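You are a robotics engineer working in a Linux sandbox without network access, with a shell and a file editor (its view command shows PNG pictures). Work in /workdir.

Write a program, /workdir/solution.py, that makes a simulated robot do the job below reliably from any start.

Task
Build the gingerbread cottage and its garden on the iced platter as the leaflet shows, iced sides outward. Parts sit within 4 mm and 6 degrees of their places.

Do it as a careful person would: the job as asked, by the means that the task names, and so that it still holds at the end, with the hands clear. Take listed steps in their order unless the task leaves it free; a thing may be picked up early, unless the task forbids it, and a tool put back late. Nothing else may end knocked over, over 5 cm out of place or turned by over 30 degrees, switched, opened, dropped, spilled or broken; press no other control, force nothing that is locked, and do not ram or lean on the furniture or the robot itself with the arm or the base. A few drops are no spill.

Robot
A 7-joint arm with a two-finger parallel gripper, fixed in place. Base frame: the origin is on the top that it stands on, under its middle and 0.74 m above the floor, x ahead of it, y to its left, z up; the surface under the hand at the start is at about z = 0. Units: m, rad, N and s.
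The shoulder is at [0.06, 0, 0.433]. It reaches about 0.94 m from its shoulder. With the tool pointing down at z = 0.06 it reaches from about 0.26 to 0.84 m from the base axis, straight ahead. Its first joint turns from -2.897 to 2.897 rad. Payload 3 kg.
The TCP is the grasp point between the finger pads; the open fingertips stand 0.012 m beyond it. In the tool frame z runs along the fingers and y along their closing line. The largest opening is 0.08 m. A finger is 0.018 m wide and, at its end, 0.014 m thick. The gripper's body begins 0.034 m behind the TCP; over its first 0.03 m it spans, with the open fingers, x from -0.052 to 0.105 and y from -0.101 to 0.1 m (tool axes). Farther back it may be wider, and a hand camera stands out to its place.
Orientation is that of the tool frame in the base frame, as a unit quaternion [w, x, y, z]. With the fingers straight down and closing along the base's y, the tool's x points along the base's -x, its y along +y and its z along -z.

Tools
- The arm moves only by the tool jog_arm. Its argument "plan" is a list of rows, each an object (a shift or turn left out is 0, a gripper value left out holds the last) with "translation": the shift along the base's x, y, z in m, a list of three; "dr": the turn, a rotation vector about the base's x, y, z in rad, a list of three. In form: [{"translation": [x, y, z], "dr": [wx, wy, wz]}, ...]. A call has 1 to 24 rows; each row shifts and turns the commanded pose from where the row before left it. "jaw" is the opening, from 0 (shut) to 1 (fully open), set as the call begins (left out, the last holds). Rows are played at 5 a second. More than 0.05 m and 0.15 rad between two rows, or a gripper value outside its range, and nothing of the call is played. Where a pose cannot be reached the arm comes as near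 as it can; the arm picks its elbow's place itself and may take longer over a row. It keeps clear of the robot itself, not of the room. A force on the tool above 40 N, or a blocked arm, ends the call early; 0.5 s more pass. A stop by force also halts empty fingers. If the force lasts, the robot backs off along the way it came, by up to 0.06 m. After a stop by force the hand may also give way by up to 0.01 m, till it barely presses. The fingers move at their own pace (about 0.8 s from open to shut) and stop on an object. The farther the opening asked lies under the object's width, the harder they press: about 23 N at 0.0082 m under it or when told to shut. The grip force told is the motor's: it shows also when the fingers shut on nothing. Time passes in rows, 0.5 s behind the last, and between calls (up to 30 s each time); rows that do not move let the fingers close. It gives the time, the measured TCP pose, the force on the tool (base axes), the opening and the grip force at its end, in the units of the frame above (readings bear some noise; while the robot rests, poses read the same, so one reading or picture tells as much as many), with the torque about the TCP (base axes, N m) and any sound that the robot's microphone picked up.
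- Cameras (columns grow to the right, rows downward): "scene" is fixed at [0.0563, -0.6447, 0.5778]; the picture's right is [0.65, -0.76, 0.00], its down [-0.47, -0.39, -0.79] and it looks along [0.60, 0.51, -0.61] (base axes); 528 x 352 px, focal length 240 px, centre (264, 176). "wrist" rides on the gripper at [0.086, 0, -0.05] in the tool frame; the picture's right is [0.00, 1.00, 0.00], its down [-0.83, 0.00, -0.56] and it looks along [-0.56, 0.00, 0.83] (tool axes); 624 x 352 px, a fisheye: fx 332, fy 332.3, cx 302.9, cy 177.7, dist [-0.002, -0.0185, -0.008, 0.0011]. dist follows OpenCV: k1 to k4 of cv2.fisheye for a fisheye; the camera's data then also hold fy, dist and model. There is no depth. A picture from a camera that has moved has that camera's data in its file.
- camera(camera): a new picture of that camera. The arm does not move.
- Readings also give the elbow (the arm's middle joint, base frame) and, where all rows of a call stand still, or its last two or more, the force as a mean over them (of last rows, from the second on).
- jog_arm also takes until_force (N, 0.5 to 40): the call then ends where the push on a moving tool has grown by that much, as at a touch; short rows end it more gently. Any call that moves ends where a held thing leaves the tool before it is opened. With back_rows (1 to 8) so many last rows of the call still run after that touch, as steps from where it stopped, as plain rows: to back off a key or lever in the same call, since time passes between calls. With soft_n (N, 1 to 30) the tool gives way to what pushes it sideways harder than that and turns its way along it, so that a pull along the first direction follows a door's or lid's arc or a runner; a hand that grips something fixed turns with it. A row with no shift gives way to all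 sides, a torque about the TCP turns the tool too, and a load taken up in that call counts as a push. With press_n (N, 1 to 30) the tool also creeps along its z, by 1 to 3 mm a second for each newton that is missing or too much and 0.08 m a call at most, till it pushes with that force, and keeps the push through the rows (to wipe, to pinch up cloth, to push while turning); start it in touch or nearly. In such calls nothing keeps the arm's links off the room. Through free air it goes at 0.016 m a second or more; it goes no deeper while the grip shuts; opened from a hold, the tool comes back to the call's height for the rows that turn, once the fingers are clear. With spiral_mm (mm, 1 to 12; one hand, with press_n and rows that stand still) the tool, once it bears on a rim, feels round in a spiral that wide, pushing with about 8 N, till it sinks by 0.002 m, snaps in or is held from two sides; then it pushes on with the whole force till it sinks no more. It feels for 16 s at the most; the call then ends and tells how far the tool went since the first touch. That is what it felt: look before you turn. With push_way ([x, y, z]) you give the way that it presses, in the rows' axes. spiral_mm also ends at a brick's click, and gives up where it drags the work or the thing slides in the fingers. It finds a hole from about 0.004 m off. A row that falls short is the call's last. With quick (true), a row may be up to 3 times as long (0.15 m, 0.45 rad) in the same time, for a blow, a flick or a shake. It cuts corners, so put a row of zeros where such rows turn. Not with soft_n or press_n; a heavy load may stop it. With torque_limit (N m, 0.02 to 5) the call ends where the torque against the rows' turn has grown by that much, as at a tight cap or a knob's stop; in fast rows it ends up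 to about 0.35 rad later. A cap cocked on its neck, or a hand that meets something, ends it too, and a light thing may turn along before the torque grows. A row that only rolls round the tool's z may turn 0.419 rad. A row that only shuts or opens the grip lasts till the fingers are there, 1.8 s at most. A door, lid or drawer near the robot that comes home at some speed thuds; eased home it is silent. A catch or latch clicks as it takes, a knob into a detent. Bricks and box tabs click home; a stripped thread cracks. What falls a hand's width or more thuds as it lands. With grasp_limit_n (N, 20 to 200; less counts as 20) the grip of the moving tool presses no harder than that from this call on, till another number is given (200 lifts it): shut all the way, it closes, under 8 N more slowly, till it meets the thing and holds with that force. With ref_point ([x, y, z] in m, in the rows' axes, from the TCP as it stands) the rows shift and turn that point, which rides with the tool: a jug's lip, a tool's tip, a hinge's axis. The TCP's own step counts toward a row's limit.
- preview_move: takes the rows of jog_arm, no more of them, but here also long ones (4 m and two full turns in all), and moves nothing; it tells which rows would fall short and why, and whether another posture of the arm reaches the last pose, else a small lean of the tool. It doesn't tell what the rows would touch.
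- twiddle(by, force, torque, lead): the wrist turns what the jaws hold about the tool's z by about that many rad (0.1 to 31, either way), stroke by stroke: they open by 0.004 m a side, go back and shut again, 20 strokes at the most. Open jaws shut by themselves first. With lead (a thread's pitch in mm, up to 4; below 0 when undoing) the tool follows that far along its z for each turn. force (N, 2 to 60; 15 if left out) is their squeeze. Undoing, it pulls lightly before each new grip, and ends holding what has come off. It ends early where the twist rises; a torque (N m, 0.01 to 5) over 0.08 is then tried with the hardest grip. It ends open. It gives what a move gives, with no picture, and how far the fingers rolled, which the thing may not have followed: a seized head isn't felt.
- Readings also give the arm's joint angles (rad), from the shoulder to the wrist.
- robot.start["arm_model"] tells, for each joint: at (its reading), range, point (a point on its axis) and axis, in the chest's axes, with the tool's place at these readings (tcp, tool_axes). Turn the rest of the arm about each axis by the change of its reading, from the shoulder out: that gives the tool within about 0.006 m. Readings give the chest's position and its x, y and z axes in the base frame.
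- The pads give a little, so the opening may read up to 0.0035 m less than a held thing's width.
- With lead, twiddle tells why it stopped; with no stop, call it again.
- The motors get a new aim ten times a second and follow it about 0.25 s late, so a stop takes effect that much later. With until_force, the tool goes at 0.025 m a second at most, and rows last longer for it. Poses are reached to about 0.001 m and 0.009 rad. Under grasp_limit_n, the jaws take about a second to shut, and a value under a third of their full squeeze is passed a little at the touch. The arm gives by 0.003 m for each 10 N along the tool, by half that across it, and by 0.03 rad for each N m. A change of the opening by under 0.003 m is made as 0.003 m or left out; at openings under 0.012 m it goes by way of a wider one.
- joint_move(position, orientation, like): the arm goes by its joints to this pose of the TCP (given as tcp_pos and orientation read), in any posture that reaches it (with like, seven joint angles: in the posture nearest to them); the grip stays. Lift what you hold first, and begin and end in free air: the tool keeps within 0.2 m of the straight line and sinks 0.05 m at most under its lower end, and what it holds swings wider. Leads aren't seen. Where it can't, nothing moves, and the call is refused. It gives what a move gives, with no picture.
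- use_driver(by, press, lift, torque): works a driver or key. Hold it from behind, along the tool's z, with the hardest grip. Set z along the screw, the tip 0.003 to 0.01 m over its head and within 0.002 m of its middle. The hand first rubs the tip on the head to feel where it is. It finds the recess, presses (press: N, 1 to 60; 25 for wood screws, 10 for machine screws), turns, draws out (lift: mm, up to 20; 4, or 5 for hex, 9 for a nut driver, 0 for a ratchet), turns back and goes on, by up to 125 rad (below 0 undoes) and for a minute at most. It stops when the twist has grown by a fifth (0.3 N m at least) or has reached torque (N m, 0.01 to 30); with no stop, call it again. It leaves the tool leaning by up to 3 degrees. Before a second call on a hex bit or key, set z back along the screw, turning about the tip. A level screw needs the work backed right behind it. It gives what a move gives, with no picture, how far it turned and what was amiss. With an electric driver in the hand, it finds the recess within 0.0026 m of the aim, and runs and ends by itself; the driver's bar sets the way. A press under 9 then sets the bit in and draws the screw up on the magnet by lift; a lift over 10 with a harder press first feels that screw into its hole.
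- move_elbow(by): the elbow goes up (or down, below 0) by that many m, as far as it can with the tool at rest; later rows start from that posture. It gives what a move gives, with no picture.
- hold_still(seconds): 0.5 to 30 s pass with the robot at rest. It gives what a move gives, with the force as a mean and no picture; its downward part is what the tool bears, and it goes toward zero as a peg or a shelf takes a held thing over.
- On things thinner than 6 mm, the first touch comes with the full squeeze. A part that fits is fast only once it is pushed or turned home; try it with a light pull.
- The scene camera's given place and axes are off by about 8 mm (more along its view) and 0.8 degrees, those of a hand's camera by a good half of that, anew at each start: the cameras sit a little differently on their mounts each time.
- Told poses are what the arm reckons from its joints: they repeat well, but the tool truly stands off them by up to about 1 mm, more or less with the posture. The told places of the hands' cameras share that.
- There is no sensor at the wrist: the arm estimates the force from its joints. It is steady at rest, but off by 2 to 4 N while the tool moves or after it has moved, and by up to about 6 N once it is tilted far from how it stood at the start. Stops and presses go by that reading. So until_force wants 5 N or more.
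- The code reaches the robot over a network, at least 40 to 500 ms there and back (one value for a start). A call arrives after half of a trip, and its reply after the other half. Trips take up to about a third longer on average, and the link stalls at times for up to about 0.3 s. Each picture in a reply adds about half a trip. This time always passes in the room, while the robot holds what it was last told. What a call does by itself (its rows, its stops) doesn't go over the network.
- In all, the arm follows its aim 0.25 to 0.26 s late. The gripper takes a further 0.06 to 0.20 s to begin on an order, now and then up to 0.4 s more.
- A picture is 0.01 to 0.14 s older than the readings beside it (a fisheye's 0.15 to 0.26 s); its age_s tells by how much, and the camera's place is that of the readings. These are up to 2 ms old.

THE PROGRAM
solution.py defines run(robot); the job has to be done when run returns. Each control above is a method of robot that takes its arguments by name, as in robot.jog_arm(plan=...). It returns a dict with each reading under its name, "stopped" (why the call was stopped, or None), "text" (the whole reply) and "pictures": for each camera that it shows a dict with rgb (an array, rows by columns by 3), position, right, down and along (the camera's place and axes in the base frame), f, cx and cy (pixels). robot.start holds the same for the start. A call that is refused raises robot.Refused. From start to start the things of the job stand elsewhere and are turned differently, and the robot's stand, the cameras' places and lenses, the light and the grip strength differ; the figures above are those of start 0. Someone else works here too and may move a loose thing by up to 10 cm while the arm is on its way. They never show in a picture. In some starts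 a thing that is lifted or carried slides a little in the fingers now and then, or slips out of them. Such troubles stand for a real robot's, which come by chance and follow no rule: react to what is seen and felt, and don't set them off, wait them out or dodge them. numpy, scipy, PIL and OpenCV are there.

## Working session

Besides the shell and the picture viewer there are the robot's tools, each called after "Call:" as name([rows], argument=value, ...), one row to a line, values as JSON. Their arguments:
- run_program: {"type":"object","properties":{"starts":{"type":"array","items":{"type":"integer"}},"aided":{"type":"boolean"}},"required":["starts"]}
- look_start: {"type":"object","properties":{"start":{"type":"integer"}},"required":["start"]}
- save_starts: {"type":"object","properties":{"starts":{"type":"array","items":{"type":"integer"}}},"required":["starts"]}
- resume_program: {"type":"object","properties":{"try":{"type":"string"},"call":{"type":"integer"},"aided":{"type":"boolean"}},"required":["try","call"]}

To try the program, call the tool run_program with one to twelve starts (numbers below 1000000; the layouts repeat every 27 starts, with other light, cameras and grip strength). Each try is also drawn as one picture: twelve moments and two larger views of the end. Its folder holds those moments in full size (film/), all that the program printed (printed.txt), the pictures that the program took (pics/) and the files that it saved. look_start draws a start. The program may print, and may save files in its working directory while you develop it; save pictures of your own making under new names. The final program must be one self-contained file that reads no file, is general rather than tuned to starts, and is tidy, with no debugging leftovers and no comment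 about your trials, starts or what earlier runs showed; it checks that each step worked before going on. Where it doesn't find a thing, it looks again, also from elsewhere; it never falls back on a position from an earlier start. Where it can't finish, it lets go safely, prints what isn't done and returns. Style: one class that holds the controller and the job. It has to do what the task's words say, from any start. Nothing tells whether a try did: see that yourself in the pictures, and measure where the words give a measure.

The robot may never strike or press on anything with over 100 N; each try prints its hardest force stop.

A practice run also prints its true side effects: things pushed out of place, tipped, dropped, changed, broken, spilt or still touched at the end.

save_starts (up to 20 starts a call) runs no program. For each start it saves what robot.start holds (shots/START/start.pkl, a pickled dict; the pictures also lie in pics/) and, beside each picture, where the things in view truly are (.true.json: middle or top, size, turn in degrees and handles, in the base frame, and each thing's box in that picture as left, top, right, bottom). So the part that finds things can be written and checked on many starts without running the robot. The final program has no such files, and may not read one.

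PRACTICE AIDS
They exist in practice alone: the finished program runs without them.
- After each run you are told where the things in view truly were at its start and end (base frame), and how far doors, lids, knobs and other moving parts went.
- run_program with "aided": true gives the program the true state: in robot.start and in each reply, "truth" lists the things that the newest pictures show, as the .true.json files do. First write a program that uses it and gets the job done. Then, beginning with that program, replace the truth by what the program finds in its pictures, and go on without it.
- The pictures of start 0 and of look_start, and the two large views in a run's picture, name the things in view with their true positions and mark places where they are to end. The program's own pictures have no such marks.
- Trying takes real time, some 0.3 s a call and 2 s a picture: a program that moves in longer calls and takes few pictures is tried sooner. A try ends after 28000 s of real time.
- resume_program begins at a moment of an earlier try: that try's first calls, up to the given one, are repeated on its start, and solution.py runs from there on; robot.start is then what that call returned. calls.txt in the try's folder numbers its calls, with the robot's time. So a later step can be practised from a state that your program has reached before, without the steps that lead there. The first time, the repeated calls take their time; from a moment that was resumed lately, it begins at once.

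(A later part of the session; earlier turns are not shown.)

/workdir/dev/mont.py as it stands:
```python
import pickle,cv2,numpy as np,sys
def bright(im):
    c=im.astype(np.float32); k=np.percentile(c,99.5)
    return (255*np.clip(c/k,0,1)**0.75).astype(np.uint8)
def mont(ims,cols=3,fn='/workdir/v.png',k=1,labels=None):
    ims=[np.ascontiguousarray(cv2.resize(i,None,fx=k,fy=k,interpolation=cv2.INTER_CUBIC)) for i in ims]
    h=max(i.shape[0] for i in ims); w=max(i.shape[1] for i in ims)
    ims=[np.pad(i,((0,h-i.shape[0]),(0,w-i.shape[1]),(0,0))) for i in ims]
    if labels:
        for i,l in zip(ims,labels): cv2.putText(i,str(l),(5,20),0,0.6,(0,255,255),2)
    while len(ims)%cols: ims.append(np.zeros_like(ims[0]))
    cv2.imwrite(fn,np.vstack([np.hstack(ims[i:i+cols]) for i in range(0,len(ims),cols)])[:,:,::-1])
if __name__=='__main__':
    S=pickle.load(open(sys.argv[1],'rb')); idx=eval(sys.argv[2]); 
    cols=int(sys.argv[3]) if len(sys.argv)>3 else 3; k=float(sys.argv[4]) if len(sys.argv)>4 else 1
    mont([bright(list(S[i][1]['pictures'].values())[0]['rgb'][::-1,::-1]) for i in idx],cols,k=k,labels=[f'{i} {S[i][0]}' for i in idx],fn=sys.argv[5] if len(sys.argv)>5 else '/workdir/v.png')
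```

```bash
cd /workdir/src; cat a_head.py
```

```text
"""Builds the gingerbread cottage and its garden on the iced platter.

Lengths are in mm, poses are 4 x 4 matrices in the base frame.  Every part is a union of
convex solids; the same model serves to find it in the hand camera's pictures, to keep the
hand clear of it and to check where it sits.  A part's frame has its origin in the middle of
its foot, x out of its iced face, y along its foot and z up.  The platter's frame has its
origin on the table under its middle, x toward the garden front and y along its long side.
"""
from collections import Counter
from contextlib import suppress
from functools import lru_cache
from itertools import combinations, product

import cv2
import numpy as np
from scipy import ndimage
from scipy.optimize import least_squares
from scipy.spatial import ConvexHull
from scipy.spatial.transform import Rotation

inv = np.linalg.inv
norm = np.linalg.norm
UP = np.array([0.0, 0.0, 1.0])


class Record:
    """A bundle of named values."""

    def __init__(self, **values):
        self.__dict__.update(values)


def frame(x=0, y=0, z=0, yaw=0, pitch=0, roll=0):
    pose = np.eye(4)
    pose[:3, :3] = Rotation.from_euler("ZYX", [yaw, pitch, roll], degrees=True).as_matrix()
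    pose[:3, 3] = x, y, z
    return pose


def carry_points(pose, points):
    return np.asarray(points) @ pose[:3, :3].T + pose[:3, 3]


def shifted(pose, shift):
    return frame(*shift) @ pose


def twist(step, about=(0, 0, 0)):
    """The motion by step (a shift and a rotation vector) about a point."""
    pose = np.eye(4)
    pose[:3, :3] = cv2.Rodrigues(np.array(step[3:], float))[0]
    pose[:3, 3] = step[:3] + np.asarray(about) - pose[:3, :3] @ about
    return pose


def turn_between(start, end):
    return Rotation.from_matrix(end[:3, :3] @ start[:3, :3].T).as_rotvec()


def motion(start, end):
    return np.r_[(end - start)[:3, 3], turn_between(start, end)]


def gap(first, second, at=(0, 0, 0)):
    """Distance (mm, at a point of the body) and angle (degrees) between two poses."""
    return (norm(carry_points(first, at) - carry_points(second, at)),
            np.degrees(norm(turn_between(first, second))))


def unit(vectors):
    return vectors / np.maximum(norm(vectors, axis=-1, keepdims=True), 1e-9)


# ---------------------------------------------------------------- shapes

DOUGH, ICING, GREEN, YELLOW, PINK, WOOD, WALNUT, BOARD, OTHER, PALE = range(10)


def solid(corners, colour, step=2.5):
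    """A convex solid: its planes, and points along its edges with the two faces that meet there."""
    hull = ConvexHull(corners)
    edges = []
    for i, neighbours in enumerate(hull.neighbors):
        for k, j in enumerate(neighbours):
            first, second = hull.equations[i, :3], hull.equations[j, :3]
            if i < j and first @ second < 0.9999:
                a, b = hull.points[np.delete(hull.simplices[i], k)]
                count = int(np.ceil(norm(b - a) / step))
                edges += [(a + (b - a) * (n + 0.5) / count, unit(b - a), first, second) for n in range(count)]
    centre = (hull.min_bound + hull.max_bound) / 2
    return Record(planes=np.unique(hull.equations.round(5), axis=0), edges=np.array(edges), colour=colour,
                  corners=hull.points[hull.vertices], low=hull.min_bound, high=hull.max_bound,
                  centre=centre, radius=norm(hull.points - centre, axis=1).max())


def box(xs, ys, zs, colour, step=4):
    return solid(list(product(xs, ys, zs)), colour, step)


def slab(outline, colour=DOUGH, half=4.0, bevel=0.8):
    """A convex piece of a plate with bevelled edges, from its outline in (y, z)."""
    outline = np.array(outline, float)
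    outline = outline[ConvexHull(outline).vertices]
    along = unit(np.roll(outline, -1, 0) - outline)
    after = along[:, ::-1] * [-1, 1]
    before = np.roll(after, 1, 0)
    inset = outline + bevel * (before + after) / (1 + (before * after).sum(1, keepdims=True))
    return solid([(side * x, y, z) for side in (-1, 1) for x, ring in ((half - bevel, outline), (half, inset))
                  for y, z in ring], colour)


def turned(profile, colour, at=(0, 0, 0), sides=16):
    """A solid of revolution about z, from (radius, z) pairs."""
    angles = np.arange(sides) * 2 * np.pi / sides
    return solid([(r * np.cos(a) + at[0], r * np.sin(a) + at[1], z + at[2]) for r, z in profile for a in angles], colour)


def mirrored(*outlines):
    return [slab([(side * y, z) for y, z in outline]) for outline in outlines for side in (-1, 1)]


def rectangle(y0, y1, z0, z1):
    return [(y0, z0), (y1, z0), (y1, z1), (y0, z1)]


def depth_inside(solids, points):
    """How deep points lie in a union of solids (below zero: about how far outside)."""
    return np.max([-(points @ s.planes[:, :3].T + s.planes[:, 3]).max(-1) for s in solids], axis=0)


def shape(solids):
    edges = np.concatenate([s.edges for s in solids])
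    colours = np.concatenate([np.full(len(s.edges), s.colour) for s in solids])
    corners = np.concatenate([s.corners for s in solids])
    low, high = corners.min(0), corners.max(0)
    cloud = np.r_[corners, edges[:, 0]]
    cloud = cloud[np.unique(np.round(cloud / 2), axis=0, return_index=True)[1]]
    return Record(solids=solids, edges=edges, colours=colours, corners=corners, cloud=cloud, low=low, high=high,
                  centre=(low + high) / 2, radius=norm(high - low) / 2)


def clearance(movers, obstacles, enough):
    """The least distance between two lists of bodies, up to enough."""
    for mover, obstacle in product(movers, obstacles):
        apart = norm(centre_of(mover) - centre_of(obstacle)) - mover.shape.radius - obstacle.shape.radius
        for one, other in ((mover, obstacle), (obstacle, mover)) if apart < enough else ():
            points = carry_points(inv(other.pose) @ one.pose, one.shape.cloud)
            points = points[((points > other.shape.low - enough) & (points < other.shape.high + enough)).all(1)]
            if len(points):
                low, high = points.min(0) - max(enough, 0), points.max(0) + max(enough, 0)
                near = [s for s in other.shape.solids if (s.high > low).all() and (s.low < high).all()]
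                enough = min(enough, -depth_inside(near, points).max()) if near else enough
    return enough


def centre_of(body):
    return carry_points(body.pose, body.shape.centre)


def gable(door):
    middle = [slab([(-35.3, 45), (35.3, 45), (35.3, 82.7), (0, 118), (-35.3, 82.7)])]
    sides = mirrored([(44.7, 0), (62, 0), (62, 56), (44.7, 73.3)], [(60, 51), (70.3, 61.3), (65, 66.6), (54.7, 56.3)])
    if door:
        return shape(middle + sides + mirrored(rectangle(13, 62, 0, 32), rectangle(13, 35.3, 0, 60),
                                               [(13, 34), (20, 34), (20, 50), (2, 50), (2, 45)]))
    return shape(middle + sides + [slab(rectangle(-62, 62, 0, 32)), slab(rectangle(-35.3, 35.3, 0, 60))])


def wall():
    return shape([slab(rectangle(-58, 58, 34, 66)), slab(rectangle(-33.3, 33.3, 0, 66))] + mirrored(rectangle(42.7, 58, 0, 66)))


def tree(forked):
    crown = [(28 * np.cos(a), 60 + 28 * np.sin(a)) for a in np.radians(np.linspace(-80.3, 80.3, 13))]
    sides = mirrored(crown[:-1] + [(7, 87), (4.7, 85)], rectangle(4.7, 12, 0, 45), [(4.7, 0), (22, 0), (22, 10), (12, 20), (4.7, 20)])
    bridge = rectangle(-12, 12, 0, 43) if forked else [(-12, 45), (12, 45), (12, 84), (4.7, 87.6), (-4.7, 87.6), (-12, 84)]
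    return shape(sides + [slab(bridge)])


def fence():
    pickets = [slab([(y - 7.5, 0), (y + 7.5, 0), (y + 7.5, 29.5), (y, 38.5), (y - 7.5, 29.5)]) for y in (-22.5, -7.5, 7.5, 22.5)]
    return shape(pickets + [slab(rectangle(-30, 30, 0, 29.5))])


HEAD = 55.0  # from a lollipop's tip to the middle of its head
RIM, PLAY = 12.0, 0.7  # how high its hole holds it, and how much wider that is than its stick


def lollipop(colour):
    head = [(13 * np.sin(a), HEAD + 13 * np.cos(a)) for a in np.radians(np.arange(0, 360, 45))]
    return shape([slab(head, colour, half=3.3), turned([(1.3, 0), (2.5, 3), (2.5, 45)], ICING)])


def candy_stick():
    angles = np.radians(np.arange(0, 360, 15))
    return shape([solid([(6 * np.sin(a), y, 6 + 6 * np.cos(a)) for y in (-60, 60) for a in angles], ICING)])


def rails(half):
    return shape([solid([(side * x, y, z) for y in (-half, half) for x, z in ((4.7, 0), (4.7, 10), (12.7, 10), (12.7, 0))],
                        WOOD) for side in (-1, 1)])


SOCKETS = [(-63, -45, 66.2), (13, -45, 66.2), (-40, 100, 26.1), (73, -95, 34.2), (73, 5, 34.2)]
GUMDROPS = [(60, 75), (40, 118)]
BOARD_TOP, PLATTER_TOP = 12.0, 24.0
BEADS = np.array([(x + dx, y + end * (half - dy), 26.8) for x, y, half in SOCKETS for end in (-1, 1)
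                  for dx, dy in [(side * 8.1, 6.5 + 4.3 * k) for side in (-1, 1) for k in range(3)]
                  + [(5.1 * k, 0) for k in (-1, 0, 1)]])


def platter():
    bead = [(3.65 * np.cos(a), 5.6 * np.sin(a)) for a in np.radians([-30, 0, 25, 50, 75])]
    return shape([box((-95, 95), (-140, 140), (BOARD_TOP, PLATTER_TOP), WALNUT)]
                 + [turned(bead, ICING, at, 10) for at in BEADS]
                 + [turned([(11, 24), (11, 38)], GREEN, (x, y, 0), 24) for x, y in GUMDROPS])


FINGERTIP = 12.0  # how far the fingers reach beyond the TCP


@lru_cache(maxsize=None)
def fingers(opening):
    return shape([solid([(x * wide, side * (opening / 2 + y), z) for x in (-1, 1)
                         for wide, thick, z in ((9, 14, FINGERTIP), (11, 24, -34)) for y in (0, thick)], OTHER)
                  for side in (-1, 1)])


PALM = shape([box(xs, (-half, half), zs, OTHER, 8) for xs, half, zs in (
    ((-26, 26), 101, (-64, -34)), ((-33, 33), 101, (-110, -64)), ((-52, 105), 13, (-64, -34)),
    ((60, 105), 35, (-90, -34)), ((-55, 70), 50, (-270, -64)))])
ARM_LINK = shape([turned([(40, -55), (70, -20), (70, 20), (40, 55)], OTHER, sides=6)])
LEAFLET_ROOM = shape([solid([(x, y, z) for y in (-300, 350) for x, z in ((-137, 0), (-271, 268), (-420, 268), (-420, 0))],
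                            OTHER, 15)])
```

```bash
cd /workdir/src; cat b_cam.py e_dev.py x11.py e_run.py; cat ../dev/sm.sh
```

```text
# ---------------------------------------------------------------- pictures

def make_view(picture, mount):
    """A hand camera picture with its lens and its pose, corrected by the camera's mounting error."""
    u, _, v = np.linalg.svd(np.array([picture["right"], picture["down"], picture["along"]]).T)
    told = frame(*np.array(picture["position"]) * 1000)
    told[:3, :3] = u @ v
    return Record(told=told, pose=told @ mount, rgb=np.asarray(picture["rgb"]),
                  focal=np.array([picture["f"], picture.get("fy", picture["f"])]),
                  middle=np.array([picture["cx"], picture["cy"]]), lens=np.r_[np.array(picture["dist"])[::-1], 1])


def project(view, points):
    local = (points - view.pose[:3, 3]) @ view.pose[:3, :3]
    radius = np.maximum(np.hypot(local[..., 0], local[..., 1]), 1e-9)
    angle = np.minimum(np.arctan2(radius, local[..., 2]), 1.45)
    return local[..., :2] * (angle * np.polyval(view.lens, angle * angle) / radius)[..., None] * view.focal + view.middle


def rays_of(view, pixels):
    flat = (pixels - view.middle) / view.focal
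    angle = bent = norm(flat, axis=-1)
    for _ in range(6):
        angle = bent / np.polyval(view.lens, np.minimum(angle, 1.45) ** 2)
    return np.concatenate([unit(flat) * np.sin(angle)[..., None], np.cos(angle)[..., None]], -1) @ view.pose[:3, :3].T


def in_picture(view, pixels, border=3):
    return ((pixels > border) & (pixels < np.array(view.rgb.shape[1::-1]) - 1 - border)).all(-1)


def read(image, pixels):
    return ndimage.map_coordinates(image, [pixels[..., 1], pixels[..., 0]], float, order=1, mode="nearest")


def cast(eye, rays, bodies):
    """Distance to, body index of and colour of what each ray meets first."""
    depth, owner, colour = np.full(len(rays), np.inf), np.full(len(rays), -1), np.full(len(rays), OTHER)

    def passing(origin, directions, ball):
        toward = ball.centre - origin
        return np.flatnonzero(directions @ toward > np.sqrt(toward @ toward - ball.radius ** 2)
                              if norm(toward) > ball.radius else np.ones(len(directions), bool))

    for index, body in enumerate(bodies):
        origin, local = carry_points(inv(body.pose), eye), rays @ body.pose[:3, :3]
        near = passing(origin, local, body.shape)
        local = local[near]
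        for piece in body.shape.solids if len(near) else []:
            some = passing(origin, local, piece)
            if len(some):
                rate = local[some] @ piece.planes[:, :3].T
                reach = -(piece.planes[:, :3] @ origin + piece.planes[:, 3]) / np.where(rate == 0, 1e-12, rate)
                enter, leave = np.where(rate < 0, reach, 0).max(1), np.where(rate >= 0, reach, np.inf).min(1)
                hit = (enter < leave) & (enter < depth[near[some]])
                which = near[some[hit]]
                depth[which], owner[which], colour[which] = enter[hit], index, piece.colour
    return depth, owner, colour


def render(view, bodies, step=2):
    """What the model expects at every step-th pixel."""
    rows, columns = view.rgb.shape[:2]
    pixels = np.stack(np.meshgrid(np.arange(0, columns, step), np.arange(0, rows, step)), -1)
    layers = cast(view.pose[:3, 3], rays_of(view, pixels.reshape(-1, 2)), bodies)
    return [layer.reshape(pixels.shape[:2]) for layer in layers]


def ramp(value, low, high):
    return np.clip((value - low) / (high - low), 0, 1)


def classify(view, board_colour):
    """Adds to a view how much each pixel looks like each colour of the kit, judged against the board.

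    BOARD and PALE tell dough and icing from the board by hue alone, which also holds in the shade;
    WALNUT tells dough from the dark platter by brightness too, which also holds where it gleams.
    """
    view.tone = (cv2.GaussianBlur(np.float32(view.rgb), (0, 0), 0.7) + 2) / np.float32(board_colour + 2)
    red, blue = (np.log(view.tone[..., k] / view.tone[..., 1]) for k in (0, 2))
    green = ramp(-red, 0.02, 0.2) * ramp(-blue, 0.1, 0.35)
    foliage = np.minimum(cv2.dilate(green, np.ones((7, 7))), ramp(-blue, 0.15, 0.35))
    view.like = {BOARD: np.maximum(ramp(red, 0.08, 0.33), foliage), PALE: ramp(red + blue, 0.05, 0.22), GREEN: green,
                 DOUGH: np.maximum(ramp(red, 0.46, 0.58) * ramp(-blue, 0.18, 0.38), foliage),
                 ICING: ramp(-red, -0.45, -0.3) * ramp(np.log(view.tone[..., 2]), -0.5, 0.7),
                 YELLOW: ramp(-blue, 0.5, 0.85) * ramp(-red, -0.56, -0.46) * ramp(red, 0.1, 0.25),
                 PINK: ramp(red, 0.45, 0.65) * ramp(blue, 0.12, 0.3)}
    view.like[WALNUT] = view.like[DOUGH] / 2 + 1.4 * ramp(np.log(view.tone[..., 0]), -1.6, 0.6)
    return view


def outline_of(view, body, bodies):
    """The body's silhouette points that stand out against what lies behind them."""
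    eye = view.pose[:3, 3]
    edges = body.shape.edges @ body.pose[:3, :3].T
    sight = edges[:, 0] + body.pose[:3, 3] - eye
    keep = ((edges[:, 2] * sight).sum(1) * (edges[:, 3] * sight).sum(1) < 0) & (body.shape.colours < WOOD)
    edges, sight, colours = edges[keep], sight[keep], body.shape.colours[keep]
    normal = np.cross(edges[:, 1], unit(sight))
    keep = (norm(normal, axis=1) > 0.25) & in_picture(view, project(view, eye + sight))
    edges, sight, colours, normal = edges[keep], sight[keep], colours[keep], unit(normal[keep])
    normal *= np.sign((normal * (edges[:, 2] + edges[:, 3])).sum(1))[:, None]
    distance = norm(sight, axis=1)
    aside = normal * distance[:, None] / view.focal[0]
    depth, _, colour = cast(eye, unit(np.r_[sight - 0.3 * aside, sight + 2 * aside]), bodies)
    depth, behind = depth.reshape(2, -1), colour.reshape(2, -1)[1]
    keep = (depth[0] > distance - 10) & (depth[1] > distance - 0.5) & (behind != colours)
    colours = np.select([(colours == DOUGH) & np.isin(behind, (BOARD, WALNUT)), (colours == ICING) & (behind == BOARD)], [behind, PALE], colours)
    return eye + sight[keep], normal[keep], edges[keep, 1], colours[keep]


def match_outline(view, body, bodies, reach):
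    """Looks for the silhouette in the picture, up to reach pixels across it."""
    points, normal, tangent, colours = outline_of(view, body, bodies)
    pixels = project(view, points)
    across = unit(project(view, points + 0.1 * tangent) - pixels)[:, ::-1] * [1, -1]
    scale = ((project(view, points + 0.1 * normal) - pixels) * across).sum(1) / 0.1
    across, scale = across * np.sign(scale)[:, None], abs(scale)
    steps = np.arange(-reach - 2, reach + 2.01, 0.5)
    lines = pixels[:, None] + steps[:, None] * across[:, None]
    like = np.zeros(lines.shape[:2])
    for colour in np.unique(colours):
        like[colours == colour] = read(view.like[colour], lines[colours == colour])
    tone = np.stack([read(view.tone[..., k], lines) for k in range(3)], -1)
    drop = np.clip(like[:, :-6] - like[:, 6:], 0, 1)
    sharp = norm(tone[:, 2:-4] - tone[:, 4:-2], axis=-1) * np.minimum(drop, 0.4)
    steps = steps[3:-3]
    best = np.clip((drop * np.sqrt(sharp) * np.exp(-0.5 * (steps / reach) ** 2)).argmax(1), 2, len(steps) - 3)
    rows = np.arange(len(best))
    best = np.clip(best - 2 + sharp[rows[:, None], best[:, None] + np.arange(-2, 3)].argmax(1), 1, len(steps) - 2)
    a, b, c = (sharp[rows, best + k] for k in (-1, 0, 1))
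    offset = steps[best] + np.clip(0.25 * (a - c) / np.minimum(a - 2 * b + c, -1e-9), -0.5, 0.5)
    found = (drop[rows, best] > 0.25) & (b >= a) & (b >= c)
    return Record(points=points[found], normal=normal[found], scale=scale[found], offset=offset[found],
                  expected=len(points), all=pixels)


def hand_in(view):
    return Record(shape=view.fingers, pose=view.pose @ view.to_tool)


def fit(views, free, scenery, reaches=(6, 4, 3, 2), drift=(1.0, 0.002)):
    """Moves the free bodies till their silhouettes lie on the pictures' edges.

    free lists (body, slack): the body may give by about slack (mm and rad along its own axes).
    Each view may give by drift, as the arm's told pose is a little off.  Notes in each body how
    many of its silhouette points should show, and how many and what share of them then lie on an edge.
    """
    first_view = 6 * len(free)
    slack = np.concatenate([give for _, give in free] + [np.repeat(drift, 3)] * len(views))
    total = np.zeros(len(slack))
    for reach in reaches:
        rows, offsets = [], []
        for k, view in enumerate(views):
            bodies = scenery + [body for body, _ in free] + [hand_in(view)]
            for i, (body, _) in enumerate(free):
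                seen = match_outline(view, body, bodies, reach)
                pull = seen.normal * seen.scale[:, None]

                def moving(axes, about):
                    return np.c_[pull @ axes, np.cross(seen.points - about, pull) @ axes]

                row = np.zeros((len(pull), len(slack)))
                row[:, 6 * i:6 * i + 6] = moving(body.pose[:3, :3], centre_of(body))
                row[:, first_view + 6 * k:first_view + 6 * k + 6] = -moving(view.pose[:3, :3], view.pose[:3, 3])
                rows.append(row)
                offsets.append(seen.offset)
        rows, offsets = np.concatenate(rows) * slack, np.concatenate(offsets)
        step = np.zeros(len(slack))
        for spread in np.geomspace(reach, max(0.6, reach / 5), 8):
            weighted = rows.T / (1 + ((offsets - rows @ step) / spread) ** 2) ** 2 / 2
            step = np.linalg.solve(weighted @ rows + np.eye(len(slack)), weighted @ offsets - total)
        total += step
        step = (step * slack).reshape(-1, 6)
        for (body, _), move in zip(free, step):
            body.pose = body.pose @ twist(move, body.shape.centre)
        for view, move in zip(views, step[len(free):]):
            view.pose = view.pose @ twist(move)
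    for body, _ in free:
        seen = [match_outline(view, body, scenery + [b for b, _ in free] + [hand_in(view)], 3) for view in views]
        body.matched, body.expected = sum((abs(s.offset) < 1.2).sum() for s in seen), sum(s.expected for s in seen)
        body.share = body.matched / max(1, body.expected)


import pickle, time, traceback
CAP = 1300
class Proxy:
    def __init__(s, r):
        s.r = r; s.start = r.start; s.Refused = r.Refused; s.n = 0; s.t = 0; s.t0 = time.time(); s.truth = {}; s.last = r.start
        if 'wrist' not in s.start['pictures']: s.start = dict(s.start, pictures=r.camera(camera='wrist')['pictures'])
        s.f = open('log.txt', 'w'); s.calls = open('calls.pkl', 'wb'); s.b = None; pickle.dump(('start', {}, s.start), s.calls)
    def log(s, *a):
        print(f'[{s.n} {s.t:.0f}]', *a, file=s.f, flush=True)
    def __getattr__(s, name):
        def call(**k):
            s.n += 1
            if s.n > CAP or time.time() - s.t0 > 3300: raise SystemExit('cap')
            try: r = getattr(s.r, name)(**k)
            except s.r.Refused as e:
                s.log('REFUSED', name, str(e)[:200]); pickle.dump((name, k, str(e)), s.calls); raise
            pickle.dump((name, k, r), s.calls); s.calls.flush(); s.t = r.get('t', s.t); s.last = r
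            if r['stopped'] or 'heard' in r['text']: s.log('STOP', name, (r['stopped'] or '')[:130], r.get('wrist_force'), [l for l in r['text'].split('\n') if 'heard' in l])
            return r
        return call
def six(M): return np.round(np.r_[M[:3, 3], np.degrees(Rotation.from_matrix(M[:3, :3]).as_rotvec())], 1)
class Dev(CottageBuilder):
    def rel(s, M): return six(inv(s.platter.pose) @ M)
    def true(s, part):
        tr = s.robot.last.get('truth')
        if not tr: return ''
        tr = tr if isinstance(tr, list) else tr['things']
        c = [t for t in tr if all(w in t['name'] for w in part.name.split())]
        if not c: return ''
        t = min(c, key=lambda t: norm(np.array(t['centre']) * 1000 - centre_of(part)))
        return f"true {np.round(carry_points(inv(s.platter.pose), np.array(t['centre']) * 1000))} y{t['yaw']} t{t['tilt']}"
    def calibrate(s):
        r = super().calibrate(); s.robot.log('cal', len(r), six(s.mount), six(s.platter.pose), s.board_colour.round(), s.offset.round(1)); return r
    def recognise(s, views, upright):
        t = time.time(); r = super().recognise(views, upright)
        for p in r: s.robot.log(' found', p.name, s.rel(p.pose), p.matched, round(p.share, 2), s.true(p))
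        s.robot.log('recognise', len(views), upright, round(time.time() - t, 1)); return r
    def plan(s, part, goals):
        t = time.time()
        try: h, g = super().plan(part, goals)
        except Stuck as e: s.robot.log('NOPLAN', part.name, len(s.holds(part, part.pose)), round(time.time() - t, 1)); raise
        s.robot.log('plan', part.name, 'grip', np.round(h.pose[:3, 3]), np.round(h.pose[:3, 2], 2), h.pose[:3, 1], 'goal', s.rel(g.pose), round(time.time() - t, 1)); return h, g
    def locate(s, part, views):
        P = part.pose
        try: super().locate(part, views)
        finally: s.robot.log(' meas', part.name, s.rel(part.pose), 'd', six(inv(P) @ part.pose), part.matched, round(part.share, 2), 'arm', np.round((s.tool - s.told)[:3, 3], 1), s.true(part))
    def swing_to(s, goal, joints):
        if s.held: s.robot.log(' SWING with part')
        return super().swing_to(goal, joints)
    def pick(s, part, hold):
        super().pick(part, hold)
        if s.robot.last['gripper_force'] > 23 or not hold.by_faces: s.robot.log(' GRIPF', s.robot.last['gripper_force'], s.opening, s.true(part))
    def put_back(s, part):
        s.robot.log('PUTBACK', part.name); super().put_back(part)
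    def find_again(s, part):
        s.robot.log('LOST', part.name); super().find_again(part)
    def settle(s, p, goal):
        s.robot.log(' release', s.rel(s.tool @ p.in_hand), 'arm', np.round((s.tool - s.told)[:3, 3], 1), s.platter.matched, round(s.platter.share, 2), s.true(p))
        super().settle(p, goal)
    def review(s, views):
        was = [bool(p.place) for p in s.parts]; super().review(views)
        s.robot.log('REVIEW', ' '.join(f"{p.name[:4]}:{getattr(p, 'share', 0):.2f}/{getattr(p, 'expected', 0)}" + ('' if p.found else '!LOST') + ('!OFF' if w and not p.place else '') for p, w in zip(s.parts, was)))
        s.robot.hold_still(seconds=0.5)
    def advance(s, target):
        try: super().advance(target)
        except (Stuck, Dropped) as e: s.robot.log('TROUBLE', repr(e)); raise
def run(robot):
    np.set_printoptions(suppress=True, linewidth=200); t = time.time(); P = Proxy(robot); b = Dev(P)
    try: b.build()
    except BaseException: P.log(traceback.format_exc()); print('EXC')
    P.log('end', round(time.time() - t))

class Dropper(Dev):
    todrop=()
    def put(s, part, goal):
        k=13-len(s.open_steps()); s.armed = k in s.todrop and part.name==LEAFLET[k].name
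        if s.armed: s.todrop.remove(k)
        try: return super().put(part, goal)
        finally: s.armed=False
    def follow(s, poses, step=40, **o):
        if getattr(s,'armed',False) and s.held and len(poses)>4:
            s.armed=False; cut=int(s.r2.integers(0,len(poses)-2))
            super().follow(poses[:cut+1], step); h,s.held=s.held,None
            s.robot.log('DROPPING',h.name,cut,len(poses),s.rel(s.tool@h.in_hand))
            super().follow(poses[cut+1:cut+4], step, jaw=(s.opening+6)/80); s.held=h
            super().follow([], jaw=0)
        return super().follow(poses, step, **o)
    def survey(s, views):
        s.r2=np.random.default_rng(int(abs(s.mount[0,3])*1e5)); s.todrop=[int(k) for k in s.r2.permutation(DROPS)[:NDROP] if s.r2.uniform()<PDROP]; s.robot.log('TODROP',s.todrop)
        super().survey(views)
def run(robot):
    np.set_printoptions(suppress=True, linewidth=200); t = time.time(); P = Proxy(robot); b = Dropper(P)
    try: b.build()
    except BaseException: P.log(traceback.format_exc()); print('EXC')
    P.log('end', round(time.time() - t))
DROPS=[0,1,2,3,6,7,8,9,10,11,12]; NDROP=1; PDROP=.5; CAP=900


def run(robot):
    CottageBuilder(robot).build()
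# summary of a batch
for d in /workdir/runs/$1_*; do echo "== $(basename $d) $(tail -1 $d/log.txt | cut -c1-60) $(cat $d/printed.txt | tr '\n' ' ' | cut -c1-110)"; grep -E "TROUBLE|DROPPING|Error|SWING" $d/log.txt | sed -E "s/TROUBLE //; s/Stuck\('the //; s/'\)//; s/Dropped.*/DROP/; s/^\[([0-9]+) [0-9]+\]/\1/; s/ \[.*//" | head -${2:-9} | tr '\n' ';'; echo " lolli: $(grep -c 'plan yellow' $d/log.txt) $(grep -c 'plan pink' $d/log.txt)"; done
```

```bash
cd /workdir/runs; ls 037_start203; tail -12 037_start203/log.txt | cut -c1-260; cat 037_start203/printed.txt; tail -5 037_start203/calls.txt | cut -c1-200; echo; tail -22 037_start217/log.txt | cut -c1-260
```

```text
calls.pkl
calls.txt
film
film.png
log.txt
pics
printed.txt
solution.py
[328 665]  release [-40.   99.8  23.1  -0.1   0.1  -0.2] arm [ 0.7 -0.4 -0.1] 407 0.83 true [-40. 100.  69.] y-90.0 t0
[342 688]  meas forked tree [-40.  100.6  23.7  -0.    0.2  -0.2] d [-0.   0.8  0.6  0.1  0.2 -0.1] 360 0.84 arm [ 0.6 -0.1 -0.2] true [-40. 100.  68.] y-90.0 t0
[342 688] plan arched tree grip [  0. -16.  64.] [ 0.  0. -1.] [1. 0. 0.] goal [-40. 100.  24.   0.   0.  90.] 0.7
[348 701]  meas arched tree [-84.7 314.   10.9  -0.3  -0.4   0.4] d [ 0.6 -1.5 -1.1 -0.3 -0.4  0.3] 141 0.64 arm [ 0.5  0.4 -0.1] true [-85. 314.  56.] y90.0 t0
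[361 736]  release [-40.2 100.   23.7   0.    0.   90.1] arm [ 0.4  0.2 -0.2] 199 0.67 true [-42.  99.  68.] y180.0 t0
[375 756]  meas arched tree [-41.4  99.9  23.4  -0.1   0.2  89.7] d [-0.1  1.2 -0.3  0.   0.2 -0.4] 203 0.74 arm [ 0.5  0.1 -0.3] true [-42.  99.  68.] y180.0 t0
[375 756] plan fence grip [  0. -22.  33.] [ 0.    0.47 -0.88] [1. 0. 0.] goal [ 73.   5.  24.   0.   0. 180.] 0.8
[381 768]  meas fence [160.3 210.   11.8  -0.   -0.5   0. ] d [ 0.6 -0.1 -0.2 -0.  -0.5  0.2] 227 0.91 arm [ 1.  -0.4  0.2] true [160. 209.  31.] y90.0 t0
[388 783] STOP jog_arm stopped in row 16: the held thing left the tool; the commanded pose is now the measured one [-1.3, -0.4, 1.1] []
[388 783] TROUBLE Dropped('it slipped from the fingers')
[388 783] LOST fence
[402 808] REVIEW door:0.55/377 hear:0.85/40 wall:0.64/76 wall:0.82/135 roof:0.65/120 roof:0.82/114 cand:0.93/177 fork:0.77/213 arch:0.79/165 fenc:0.91/249!LOST fenc:0.83/504 yell:0.81/210 pink:0.73/220
399 804.1 s jog_arm
400 804.3 s camera
401 807.7 s jog_arm
402 807.9 s camera
403 810.1 s hold_still

[50 90]  found roof [ 159.7 -285.8   12.     0.    -0.    -0.1] 400 0.81 true [ 161. -286.   53.] y90.0 t0
[50 90]  found yellow lollipop [ -0.1 360.7  12.    0.   -0.   -1.1] 189 0.66 
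[50 90]  found pink lollipop [ 80.3 360.8  12.    0.   -0.   -1.1] 256 0.68 
[50 90] recognise 15 True 141.8
[50 90] plan door gable grip [ 0.  0. 92.] [ 0.  0. -1.] [1. 0. 0.] goal [ 13. -45.  24.   0.  -0.   0.] 3.7
[57 134]  meas door gable [  -5.4 -285.5   11.4   -0.3    0.1    0. ] d [ 0.1 -0.1 -0.5 -0.3  0.1  0. ] 388 0.82 arm [-0.3  0.  -0.1] true [  -4. -286.   71.] y90.0 t0
[64 147]  GRIPF 25.2 7.2 true [  -4. -286.   87.] y90.0 t0
[69 159]  release [ 12.9 -45.9  24.7  -0.3   0.2  -0.1] arm [ 0.1 -0.  -0. ] 452 0.92 true [ 14. -46.  84.] y90.0 t0
[83 188]  meas door gable [ 12.9 -45.9  24.7  -0.3   0.2  -0.1] d [0. 0. 0. 0. 0. 0.] 798 0.82 arm [ 0.2 -0.3 -0.6] true [ 14. -46.  83.] y90.0 t0
[83 188] plan heart gable grip [ 0.  0. 92.] [ 0.  0. -1.] [1. 0. 0.] goal [-63. -45.  24.  -0.  -0. 180.] 0.6
[91 202]  meas heart gable [ -85.2 -285.8   11.3   -0.4    0.3    0.1] d [ 0.2 -0.3 -0.7 -0.4  0.3  0. ] 301 0.83 arm [-0.2 -0.2 -0.9] true [ -84. -286.   71.] y90.0 t0
[95 218] TROUBLE Stuck('the hand did not get to where it should')
[95 218] plan heart gable grip [ 0.  0. 92.] [ 0.  0. -1.] [1. 0. 0.] goal [-63. -45.  24.  -0.  -0. 180.] 0.6
[103 239]  meas heart gable [ -85.1 -285.7   11.3   -0.4    0.3    0. ] d [ 0.1  0.2 -0.1  0.1  0.  -0. ] 290 0.79 arm [ 0.1 -0.  -0.9] true [ -84. -286.   71.] y90.0 t0
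[106 254] TROUBLE Stuck('the hand did not get to where it should')
[106 254] plan heart gable grip [ 0.  0. 92.] [ 0.  0. -1.] [1. 0. 0.] goal [-63. -45.  24.  -0.  -0. 180.] 0.9
[114 274]  meas heart gable [ -85.1 -285.6   11.3   -0.4    0.3    0.1] d [ 0.   0.1  0.  -0.   0.   0. ] 289 0.79 arm [ 0.1 -0.1 -0.8] true [ -84. -286.   71.] y90.0 t0
[117 290] TROUBLE Stuck('the hand did not get to where it should')
[117 290] plan heart gable grip [ 0.  0. 92.] [ 0.  0. -1.] [1. 0. 0.] goal [-63. -45.  24.  -0.  -0. 180.] 1.0
[125 310]  meas heart gable [ -85.1 -285.5   11.2   -0.4    0.4    0.1] d [ 0.   0.1 -0.1 -0.   0.   0. ] 290 0.79 arm [-0.  -0.1 -0.9] true [ -84. -286.   71.] y90.0 t0
[128 326] TROUBLE Stuck('the hand did not get to where it should')
[129 327] end 530
```

```bash
cd /workdir/runs; grep -n -E "plan (yel|pink)|meas (yel|pink)|release|TROUBLE|STOP|LOST|PUTB" 037_start200/log.txt | sed -n '12,200p' | cut -c1-200 | head -90; cat ../dev/rp.py
```

```text
65:[382 770]  release [ 73.1 -95.   23.5   0.1   0.2  -0.2] arm [-0.9 -0.  -0.6] 119 0.75 true [74.  5. 43.] y-90.0 t0
67:[396 795] plan yellow lollipop grip [ 0.  0. 57.] [ 0.  0. -1.] [1. 0. 0.] goal [60. 75. 24.  0. -0.  0.] 0.7
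68:[404 819]  meas yellow lollipop [ -0.6 359.9  12.    0.    0.    0.1] d [-0.4 -0.9  0.   0.   0.  -1.5] 94 0.8 arm [-0.1  0.   0. ] true [  0. 359.  46.] y90.0 t0
69:[418 852]  release [60.5 75.  23.5  0.1  0.1 -0.3] arm [-0.1 -0.5 -0.2] 258 0.75 true [62. 75. 58.] y90.0 t0
70:[435 882]  meas yellow lollipop [60.5 75.  23.5  0.1  0.1 -0.3] d [ 0.  0.  0.  0. -0. -0.] 91 0.54 arm [ 0.4  0.1 -0.5] true [62. 75. 58.] y90.0 t0
71:[435 882] plan pink lollipop grip [ 0.  0. 57.] [ 0.  0. -1.] [-1.  0.  0.] goal [ 40. 118.  24.   0.  -0.   0.] 1.0
72:[441 898]  meas pink lollipop [ 79.7 360.   12.    0.    0.   -0. ] d [-0.5 -0.7  0.   0.   0.  -0.7] 72 0.73 arm [ 0.4  0.2 -0.6] true [ 80. 359.  46.] y90.0 t0
73:[455 929]  release [ 40.2 117.9  24.8  -0.1  -0.3   0.1] arm [ 0.3  0.3 -0.1] 162 0.84 true [ 40. 117.  58.] y90.0 t0
74:[472 956]  meas pink lollipop [ 39.9 116.5  24.  -11.1   0.8   2.3] d [ -0.3  -1.3  -0.8 -10.9   1.1   2.3] 108 0.61 arm [ 0.7 -0.1 -0.6] true [ 40. 122.  58.] y90.0 t11
75:[472 956] plan pink lollipop grip [ 0.  0. 57.] [ 0.  0. -1.] [1. 0. 0.] goal [ 40. 118.  24.   0.  -0.   0.] 0.8
76:[478 972]  meas pink lollipop [ 40.2 116.3  24.  -12.2  -1.5   1.7] d [ 0.3 -0.3 -0.  -1.2 -2.2 -0.8] 67 0.55 arm [ 0.2 -0.4 -0.2] true [ 40. 122.  58.] y90.0 t11
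77:[490 1000]  release [ 39.8 118.4  24.    0.1  -0.3  -0.1] arm [-0.1  0.  -0.3] 212 0.91 true [ 40. 116.  58.] y90.0 t2
78:[509 1036]  meas pink lollipop [ 43.2 118.4  24.    1.8 -19.7   3.1] d [  3.3   0.    0.    1.7 -19.4   3.2] 110 0.69 arm [ 0.7 -0.2 -0.3] true [ 31. 116.  56.] y95.0 t20
79:[509 1036] plan pink lollipop grip [11.  0. 57.] [-0.57  0.   -0.82] [0. 1. 0.] goal [  80.3  360.7   12.    -0.    -0.  -179.3] 3.9
80:[515 1052]  meas pink lollipop [ 43.2 118.4  24.    1.8 -19.7   3.1] d [ 0.  0.  0.  0. -0.  0.] 19 0.29 arm [ 0.4 -0.2 -0.7] true [ 31. 116.  56.] y95.0 t20
81:[515 1052] TROUBLE Stuck('the pink lollipop is not where it was')
82:[515 1052] LOST pink lollipop
83:[532 1084] REVIEW door:0.76/230 hear:0.63/82 wall:0.83/166 wall:0.79/43 roof:0.69/268 roof:0.80/55 cand:0.74/110 fork:0.83/331 arch:0.80/366 fenc:0.40/42 fenc:0.73/371 yell:0.55/261 pink:0.29/65!LO
88:[550 1121] plan pink lollipop grip [ 0.  0. 57.] [ 0.   -0.77 -0.64] [-1.  0.  0.] goal [ 40. 118.  24.   0.  -0.   0.] 0.4
89:[555 1140]  meas pink lollipop [ 36.  115.2  20.1  -0.6 -13.2   2.2] d [-6.1 -3.6 -1.6 -3.3  5.4  4.9] 54 0.5 arm [ 0.8 -0.6 -0.5] true [ 31. 116.  56.] y95.0 t20
90:[565 1162] STOP jog_arm stopped in row 5: the force on the tool changed by as much as was asked; the commanded pose now lies on the row's line, as far alo [-1.1, -0.6, -4.8] []
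91:[569 1167] STOP jog_arm stopped in row 5: the force on the tool changed by as much as was asked; the commanded pose now lies on the row's line, as far alo [-3.2, -2.5, -3.8] []
92:[572 1172]  release [ 40.1 117.1  24.1   0.2   0.1   0. ] arm [ 3.6  0.4 -0.5] 138 0.41 true [ 36. 116.  62.] y90.0 t2
93:[589 1201]  meas pink lollipop [ 37.3 117.5  24.   -2.9  19.2   2.9] d [-2.8  0.4 -0.1 -3.1 19.1  2.9] 80 0.56 arm [ 4.6  0.1 -0.6] true [ 45. 119.  56.] y97.0 t21
94:[589 1201] plan pink lollipop grip [ 0.  0. 57.] [ 0.  0. -1.] [1. 0. 0.] goal [ 40. 118.  24.   0.  -0.   0.] 0.7
95:[595 1215]  meas pink lollipop [ 37.3 117.5  24.   -2.9  19.2   2.9] d [ 0.  0.  0. -0. -0. -0.] 43 0.36 arm [ 3.2 -0.2  0.3] true [ 45. 119.  56.] y97.0 t21
96:[595 1215] TROUBLE Stuck('the pink lollipop is not where it was')
97:[595 1215] LOST pink lollipop
98:[624 1268]  meas yellow lollipop [56.5 74.9 24.   0.  19.2  1.9] d [-4.  -0.1  0.5 -0.1 19.1  2.1] 88 0.63 arm [ 3.9 -0.2 -0.5] true [65. 75. 57.] y91.0 t18
99:[624 1268] REVIEW door:0.48/151 hear:0.53/53 wall:0.65/122 wall:0.88/49 roof:0.53/132 roof:0.84/44 cand:0.87/55 fork:0.61/213 arch:0.77/136 fenc:0.52/107 fenc:0.72/360 yell:0.63/140!OFF pink:0.36/1
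103:[655 1331] REVIEW door:0.62/375 hear:0.52/143 wall:0.69/127 wall:0.80/118 roof:0.72/346 roof:0.62/285 cand:0.88/435 fork:0.45/223 arch:0.71/356 fenc:0.62/542 fenc:0.65/601 yell:0.49/276 pink:0.68/
107:[686 1398] REVIEW door:0.72/40 hear:0.67/57 wall:0.57/129 wall:0.81/43 roof:0.83/107 roof:0.38/39 cand:0.94/71 fork:0.59/172 arch:0.82/250 fenc:0.42/226 fenc:0.62/312 yell:0.54/190 pink:0.69/268!L
112:[728 1478] REVIEW door:0.71/70 hear:0.48/89 wall:0.71/116 wall:0.00/0 roof:0.71/141 roof:0.00/1 cand:0.36/69 fork:0.83/229 arch:0.65/240 fenc:0.16/70 fenc:0.70/140 yell:0.61/61 pink:0.60/226!LOST
114:[744 1506] REVIEW door:0.62/211 hear:0.59/114 wall:0.96/25 wall:0.95/114 roof:0.25/4 roof:0.75/214 cand:0.85/155 fork:0.44/9 arch:0.41/101 fenc:0.53/620 fenc:0.55/282 yell:0.29/72 pink:0.60/226!LO
116:[745 1509] TROUBLE Stuck('the pink lollipop was not found')
117:[745 1509] LOST pink lollipop
118:[761 1541] REVIEW door:0.64/207 hear:0.76/79 wall:0.74/156 wall:0.90/88 roof:0.62/214 roof:0.87/46 cand:0.85/100 fork:0.81/324 arch:0.79/351 fenc:0.59/234 fenc:0.64/631 yell:0.52/270 pink:0.60/226
123:[776 1572] plan yellow lollipop grip [ 0.  0. 57.] [ 0.  0. -1.] [1. 0. 0.] goal [60. 75. 24.  0. -0.  0.] 0.8
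124:[781 1592]  meas yellow lollipop [55.6 75.2 23.8 -0.1 19.5  1. ] d [-0.8  0.2 -0.4 -0.   0.3 -0.8] 49 0.41 arm [ 2.8 -1.2 -0.3] true [65. 75. 57.] y91.0 t18
125:[791 1619]  release [60.  75.3 23.3  0.2 -0.1  0.1] arm [ 3.6  0.6 -0.2] 134 0.35 true [57. 74. 58.] y90.0 t1
126:[810 1652]  meas yellow lollipop [56.1 75.9 23.1  2.1 21.5 -1.8] d [-3.9  0.6 -0.2  2.  21.5 -2. ] 73 0.56 arm [ 4.   0.3 -0.1] true [66. 73. 56.] y87.0 t20
127:[810 1652] plan yellow lollipop grip [ 0.  0. 57.] [ 0.  0. -1.] [1. 0. 0.] goal [60. 75. 24.  0. -0.  0.] 0.8
128:[816 1667]  meas yellow lollipop [58.  76.3 23.2  3.9 19.   3.6] d [ 1.7  0.5  0.8  0.8 -2.3  5.6] 46 0.39 arm [ 3.2 -1.   0.1] true [66. 73. 56.] y87.0 t20
129:[827 1694]  release [59.6 75.3 23.5  0.1  0.1  0. ] arm [3.5 0.8 0.1] 197 0.52 true [57. 74. 58.] y90.0 t2
130:[846 1729]  meas yellow lollipop [ 59.9  73.5  24.  -12.6   0.8   1.5] d [  0.3  -1.8   0.5 -12.8   0.7   1.5] 100 0.55 arm [ 3.5  0.6 -0.2] true [57. 79. 58.] y91.0 t12
131:[846 1729] plan yellow lollipop grip [ 0.  0. 57.] [ 0.  0. -1.] [1. 0. 0.] goal [60. 75. 24.  0. -0.  0.] 0.5
132:[852 1744]  meas yellow lollipop [ 60.3  73.1  24.  -13.6  -2.2   1.4] d [ 0.4 -0.4 -0.1 -1.  -3.  -0.5] 54 0.45 arm [ 3.4 -0.2 -0. ] true [57. 79. 58.] y91.0 t12
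133:[864 1774]  release [59.8 75.8 23.8  0.3  0.1  0. ] arm [2.9 1.  0.1] 197 0.56 true [58. 71. 59.] y91.0 t5
134:[883 1808]  meas yellow lollipop [60.3 77.  24.  11.8 -2.   1.9] d [ 0.5  1.2  0.2 11.4 -2.1  1.9] 77 0.44 arm [3.  0.9 0. ] true [58. 68. 58.] y90.0 t12
135:[883 1808] plan yellow lollipop grip [ 0.  0. 57.] [ 0.  0. -1.] [1. 0. 0.] goal [60. 75. 24.  0. -0.  0.] 0.4
136:[889 1823]  meas yellow lollipop [60.2 76.  24.  10.2 -2.4  5.9] d [-0.1 -0.9  0.2 -1.5 -0.   4.1] 54 0.44 arm [2.6 0.5 0.1] true [58. 68. 58.] y90.0 t12
import sys,pickle,time,glob
exec(open('/workdir/dev/lib.py').read())
def six(M): return np.round(np.r_[M[:3, 3], np.degrees(Rotation.from_matrix(M[:3, :3]).as_rotvec())], 1)
from mont import mont,bright
np.set_printoptions(precision=2,suppress=True,linewidth=200)
def load(run):
    f=open(glob.glob(f'/workdir/runs/{run}*/calls.pkl')[0],'rb'); out=[]
    while True:
        try: out.append(pickle.load(f))
        except EOFError: return out
def things(tr): return tr if isinstance(tr,list) else tr['things']
def rebuild(C,upto=None):
    """builder with calibration from the first calls; returns builder and {call index: view}"""
    class R:
        start=C[0][2]; Refused=Exception
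    if 'wrist' not in R.start['pictures']:
        i=[c[0] for c in C].index('camera'); R.start=dict(C[i-1][2],pictures=C[i][2]['pictures'],arm_model=R.start['arm_model'])
    b=CottageBuilder(R); cams=[i for i,c in enumerate(C) if c[0]=='camera']; st={'k':0}
    def prev(i):
        while C[i][0]=='camera' or isinstance(C[i][2],str): i-=1
        return C[i][2]
    def cam(camera):
        return C[st['i']][2]
    R.camera=staticmethod(cam); look0=b.look
    def at(i):
        st['i']=i; b.note(prev(i)); return look0()
    def look():
        st['k']+=1; return at(cams[st['k']-1])
    b.look=look; b.travel=lambda *a,**k:None; b.follow=lambda *a,**k:True; b.set_jaws=lambda *a:None
    b.find_platter(); b.cal=b.calibrate(); b.at=at; b.cams=cams; b.st=st
    return b
def overlay(v,bodies,scen=[],k=3,crop=None,reach=3,pad=12):
    im=cv2.resize(bright(v.rgb),None,fx=k,fy=k,interpolation=cv2.INTER_CUBIC); allp=[]
    for b in bodies:
        s=match_outline(v,b,scen+bodies+[hand_in(v)],reach); allp.append(s.all)
        for p in s.all: cv2.circle(im,tuple(np.round((p+.5)*k-.5).astype(int)),1,(0,0,255),-1)
        for p,o in zip(project(v,s.points),s.offset): cv2.circle(im,tuple(np.round((p+.5)*k-.5).astype(int)),1,(0,255,255) if abs(o)<0.7 else (255,0,255) if o>0 else (255,255,0),-1)
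    if crop is None:
        a=np.concatenate(allp); crop=np.r_[np.maximum(a.min(0)-pad,0),a.max(0)+pad].astype(int) if len(a) else (0,0,50,50)
    return im[crop[1]*k:crop[3]*k,crop[0]*k:crop[2]*k][::-1,::-1]
def pack(ims,width=1900,fn='/workdir/v.png'):
    rows=[[]]
    for i in ims:
        if sum(j.shape[1]+4 for j in rows[-1])+i.shape[1]>width and rows[-1]: rows.append([])
        rows[-1].append(i)
    out=[]
    for r in rows:
        h=max(i.shape[0] for i in r); o=np.hstack([np.pad(i,((0,h-i.shape[0]+4),(0,4),(0,0))) for i in r])[:,:width]; out.append(np.pad(o,((0,0),(0,width-o.shape[1]),(0,0))))
    cv2.imwrite(fn,np.vstack(out)[:,:,::-1])
def pics(C,idx,cols=3,k=1): mont([bright(C[i][2]['pictures']['wrist']['rgb'][::-1,::-1]) for i in idx],cols,k=k,labels=idx)
def tool_of(r):
    M=frame(*np.array(r['tcp_pos'])*1000); M[:3,:3]=Rotation.from_quat(np.roll(r['orientation'],-1)).as_matrix(); return M
def track(C,name,a,b):
    last=None
    for i in range(a,min(b,len(C))):
        n,k,r=C[i]
        if isinstance(r,str) or 'tcp_pos' not in r: continue
        T=tool_of(r); c=[t for t in things(r['truth']) if name in t['name']]
        if not c: continue
        t=min(c,key=lambda t:norm(np.array(t['centre'])*1000-T[:3,3])); p=np.array(t['centre'])*1000
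        print(i,r['t'],np.round(T[:3,3],1),'op',round(r['opening']*1000,1),'in tool',np.round(carry_points(inv(T),p),1),t['yaw'],t['tilt'],'F',r['wrist_force'],'S' if r['stopped'] else '')
LAYS={0:(520,235,0),1:(420,335,0),2:(520,185,0),4:(498.5,-95.5,-45),9:(470,285,0),22:(470,235,0)}
for a,bs in{0:(10,14,17,18,24,25),1:(7,),2:(3,8,11,13,15,16,19,20,21,26),4:(5,6,12),22:(23,)}.items():
    for b in bs: LAYS[b]=LAYS[a]
def WOF(run): x,y,a=LAYS[int(run.split('start')[1])%27]; return frame(x,y,0,a)
RACK=[('door gable',-5,-285),('heart gable',-85,-285),('wall',0,250),('wall',80,250),('roof',80,-285),('roof',160,-285),('candy stick',165,0),('forked tree',-85,210),('arched tree',-85,315),('fence',160,210),('fence',160,315),('yellow lollipop',0,360),('pink lollipop',80,360)]
def nominal(b,n):
    W=b.platter.pose
    b.parts=[Record(name=m,shape=KINDS[m].shape,pose=W@frame(x,y,21 if 'stick' in m else 12),found=True,place=None,grip=None,views=[]) for m,x,y in RACK]
    b.racks=[Record(shape=KINDS[p.name].rack,pose=p.pose.copy(),name=p.name) for p in b.parts if KINDS[p.name].rack]
    for p,tg in zip(b.parts[:n],LEAFLET): p.pose=W@tg.pose; p.place=tg
    for p,(m,x,y) in zip(b.parts,RACK): p.home=W@frame(x,y,21 if 'stick' in m else 12)
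```

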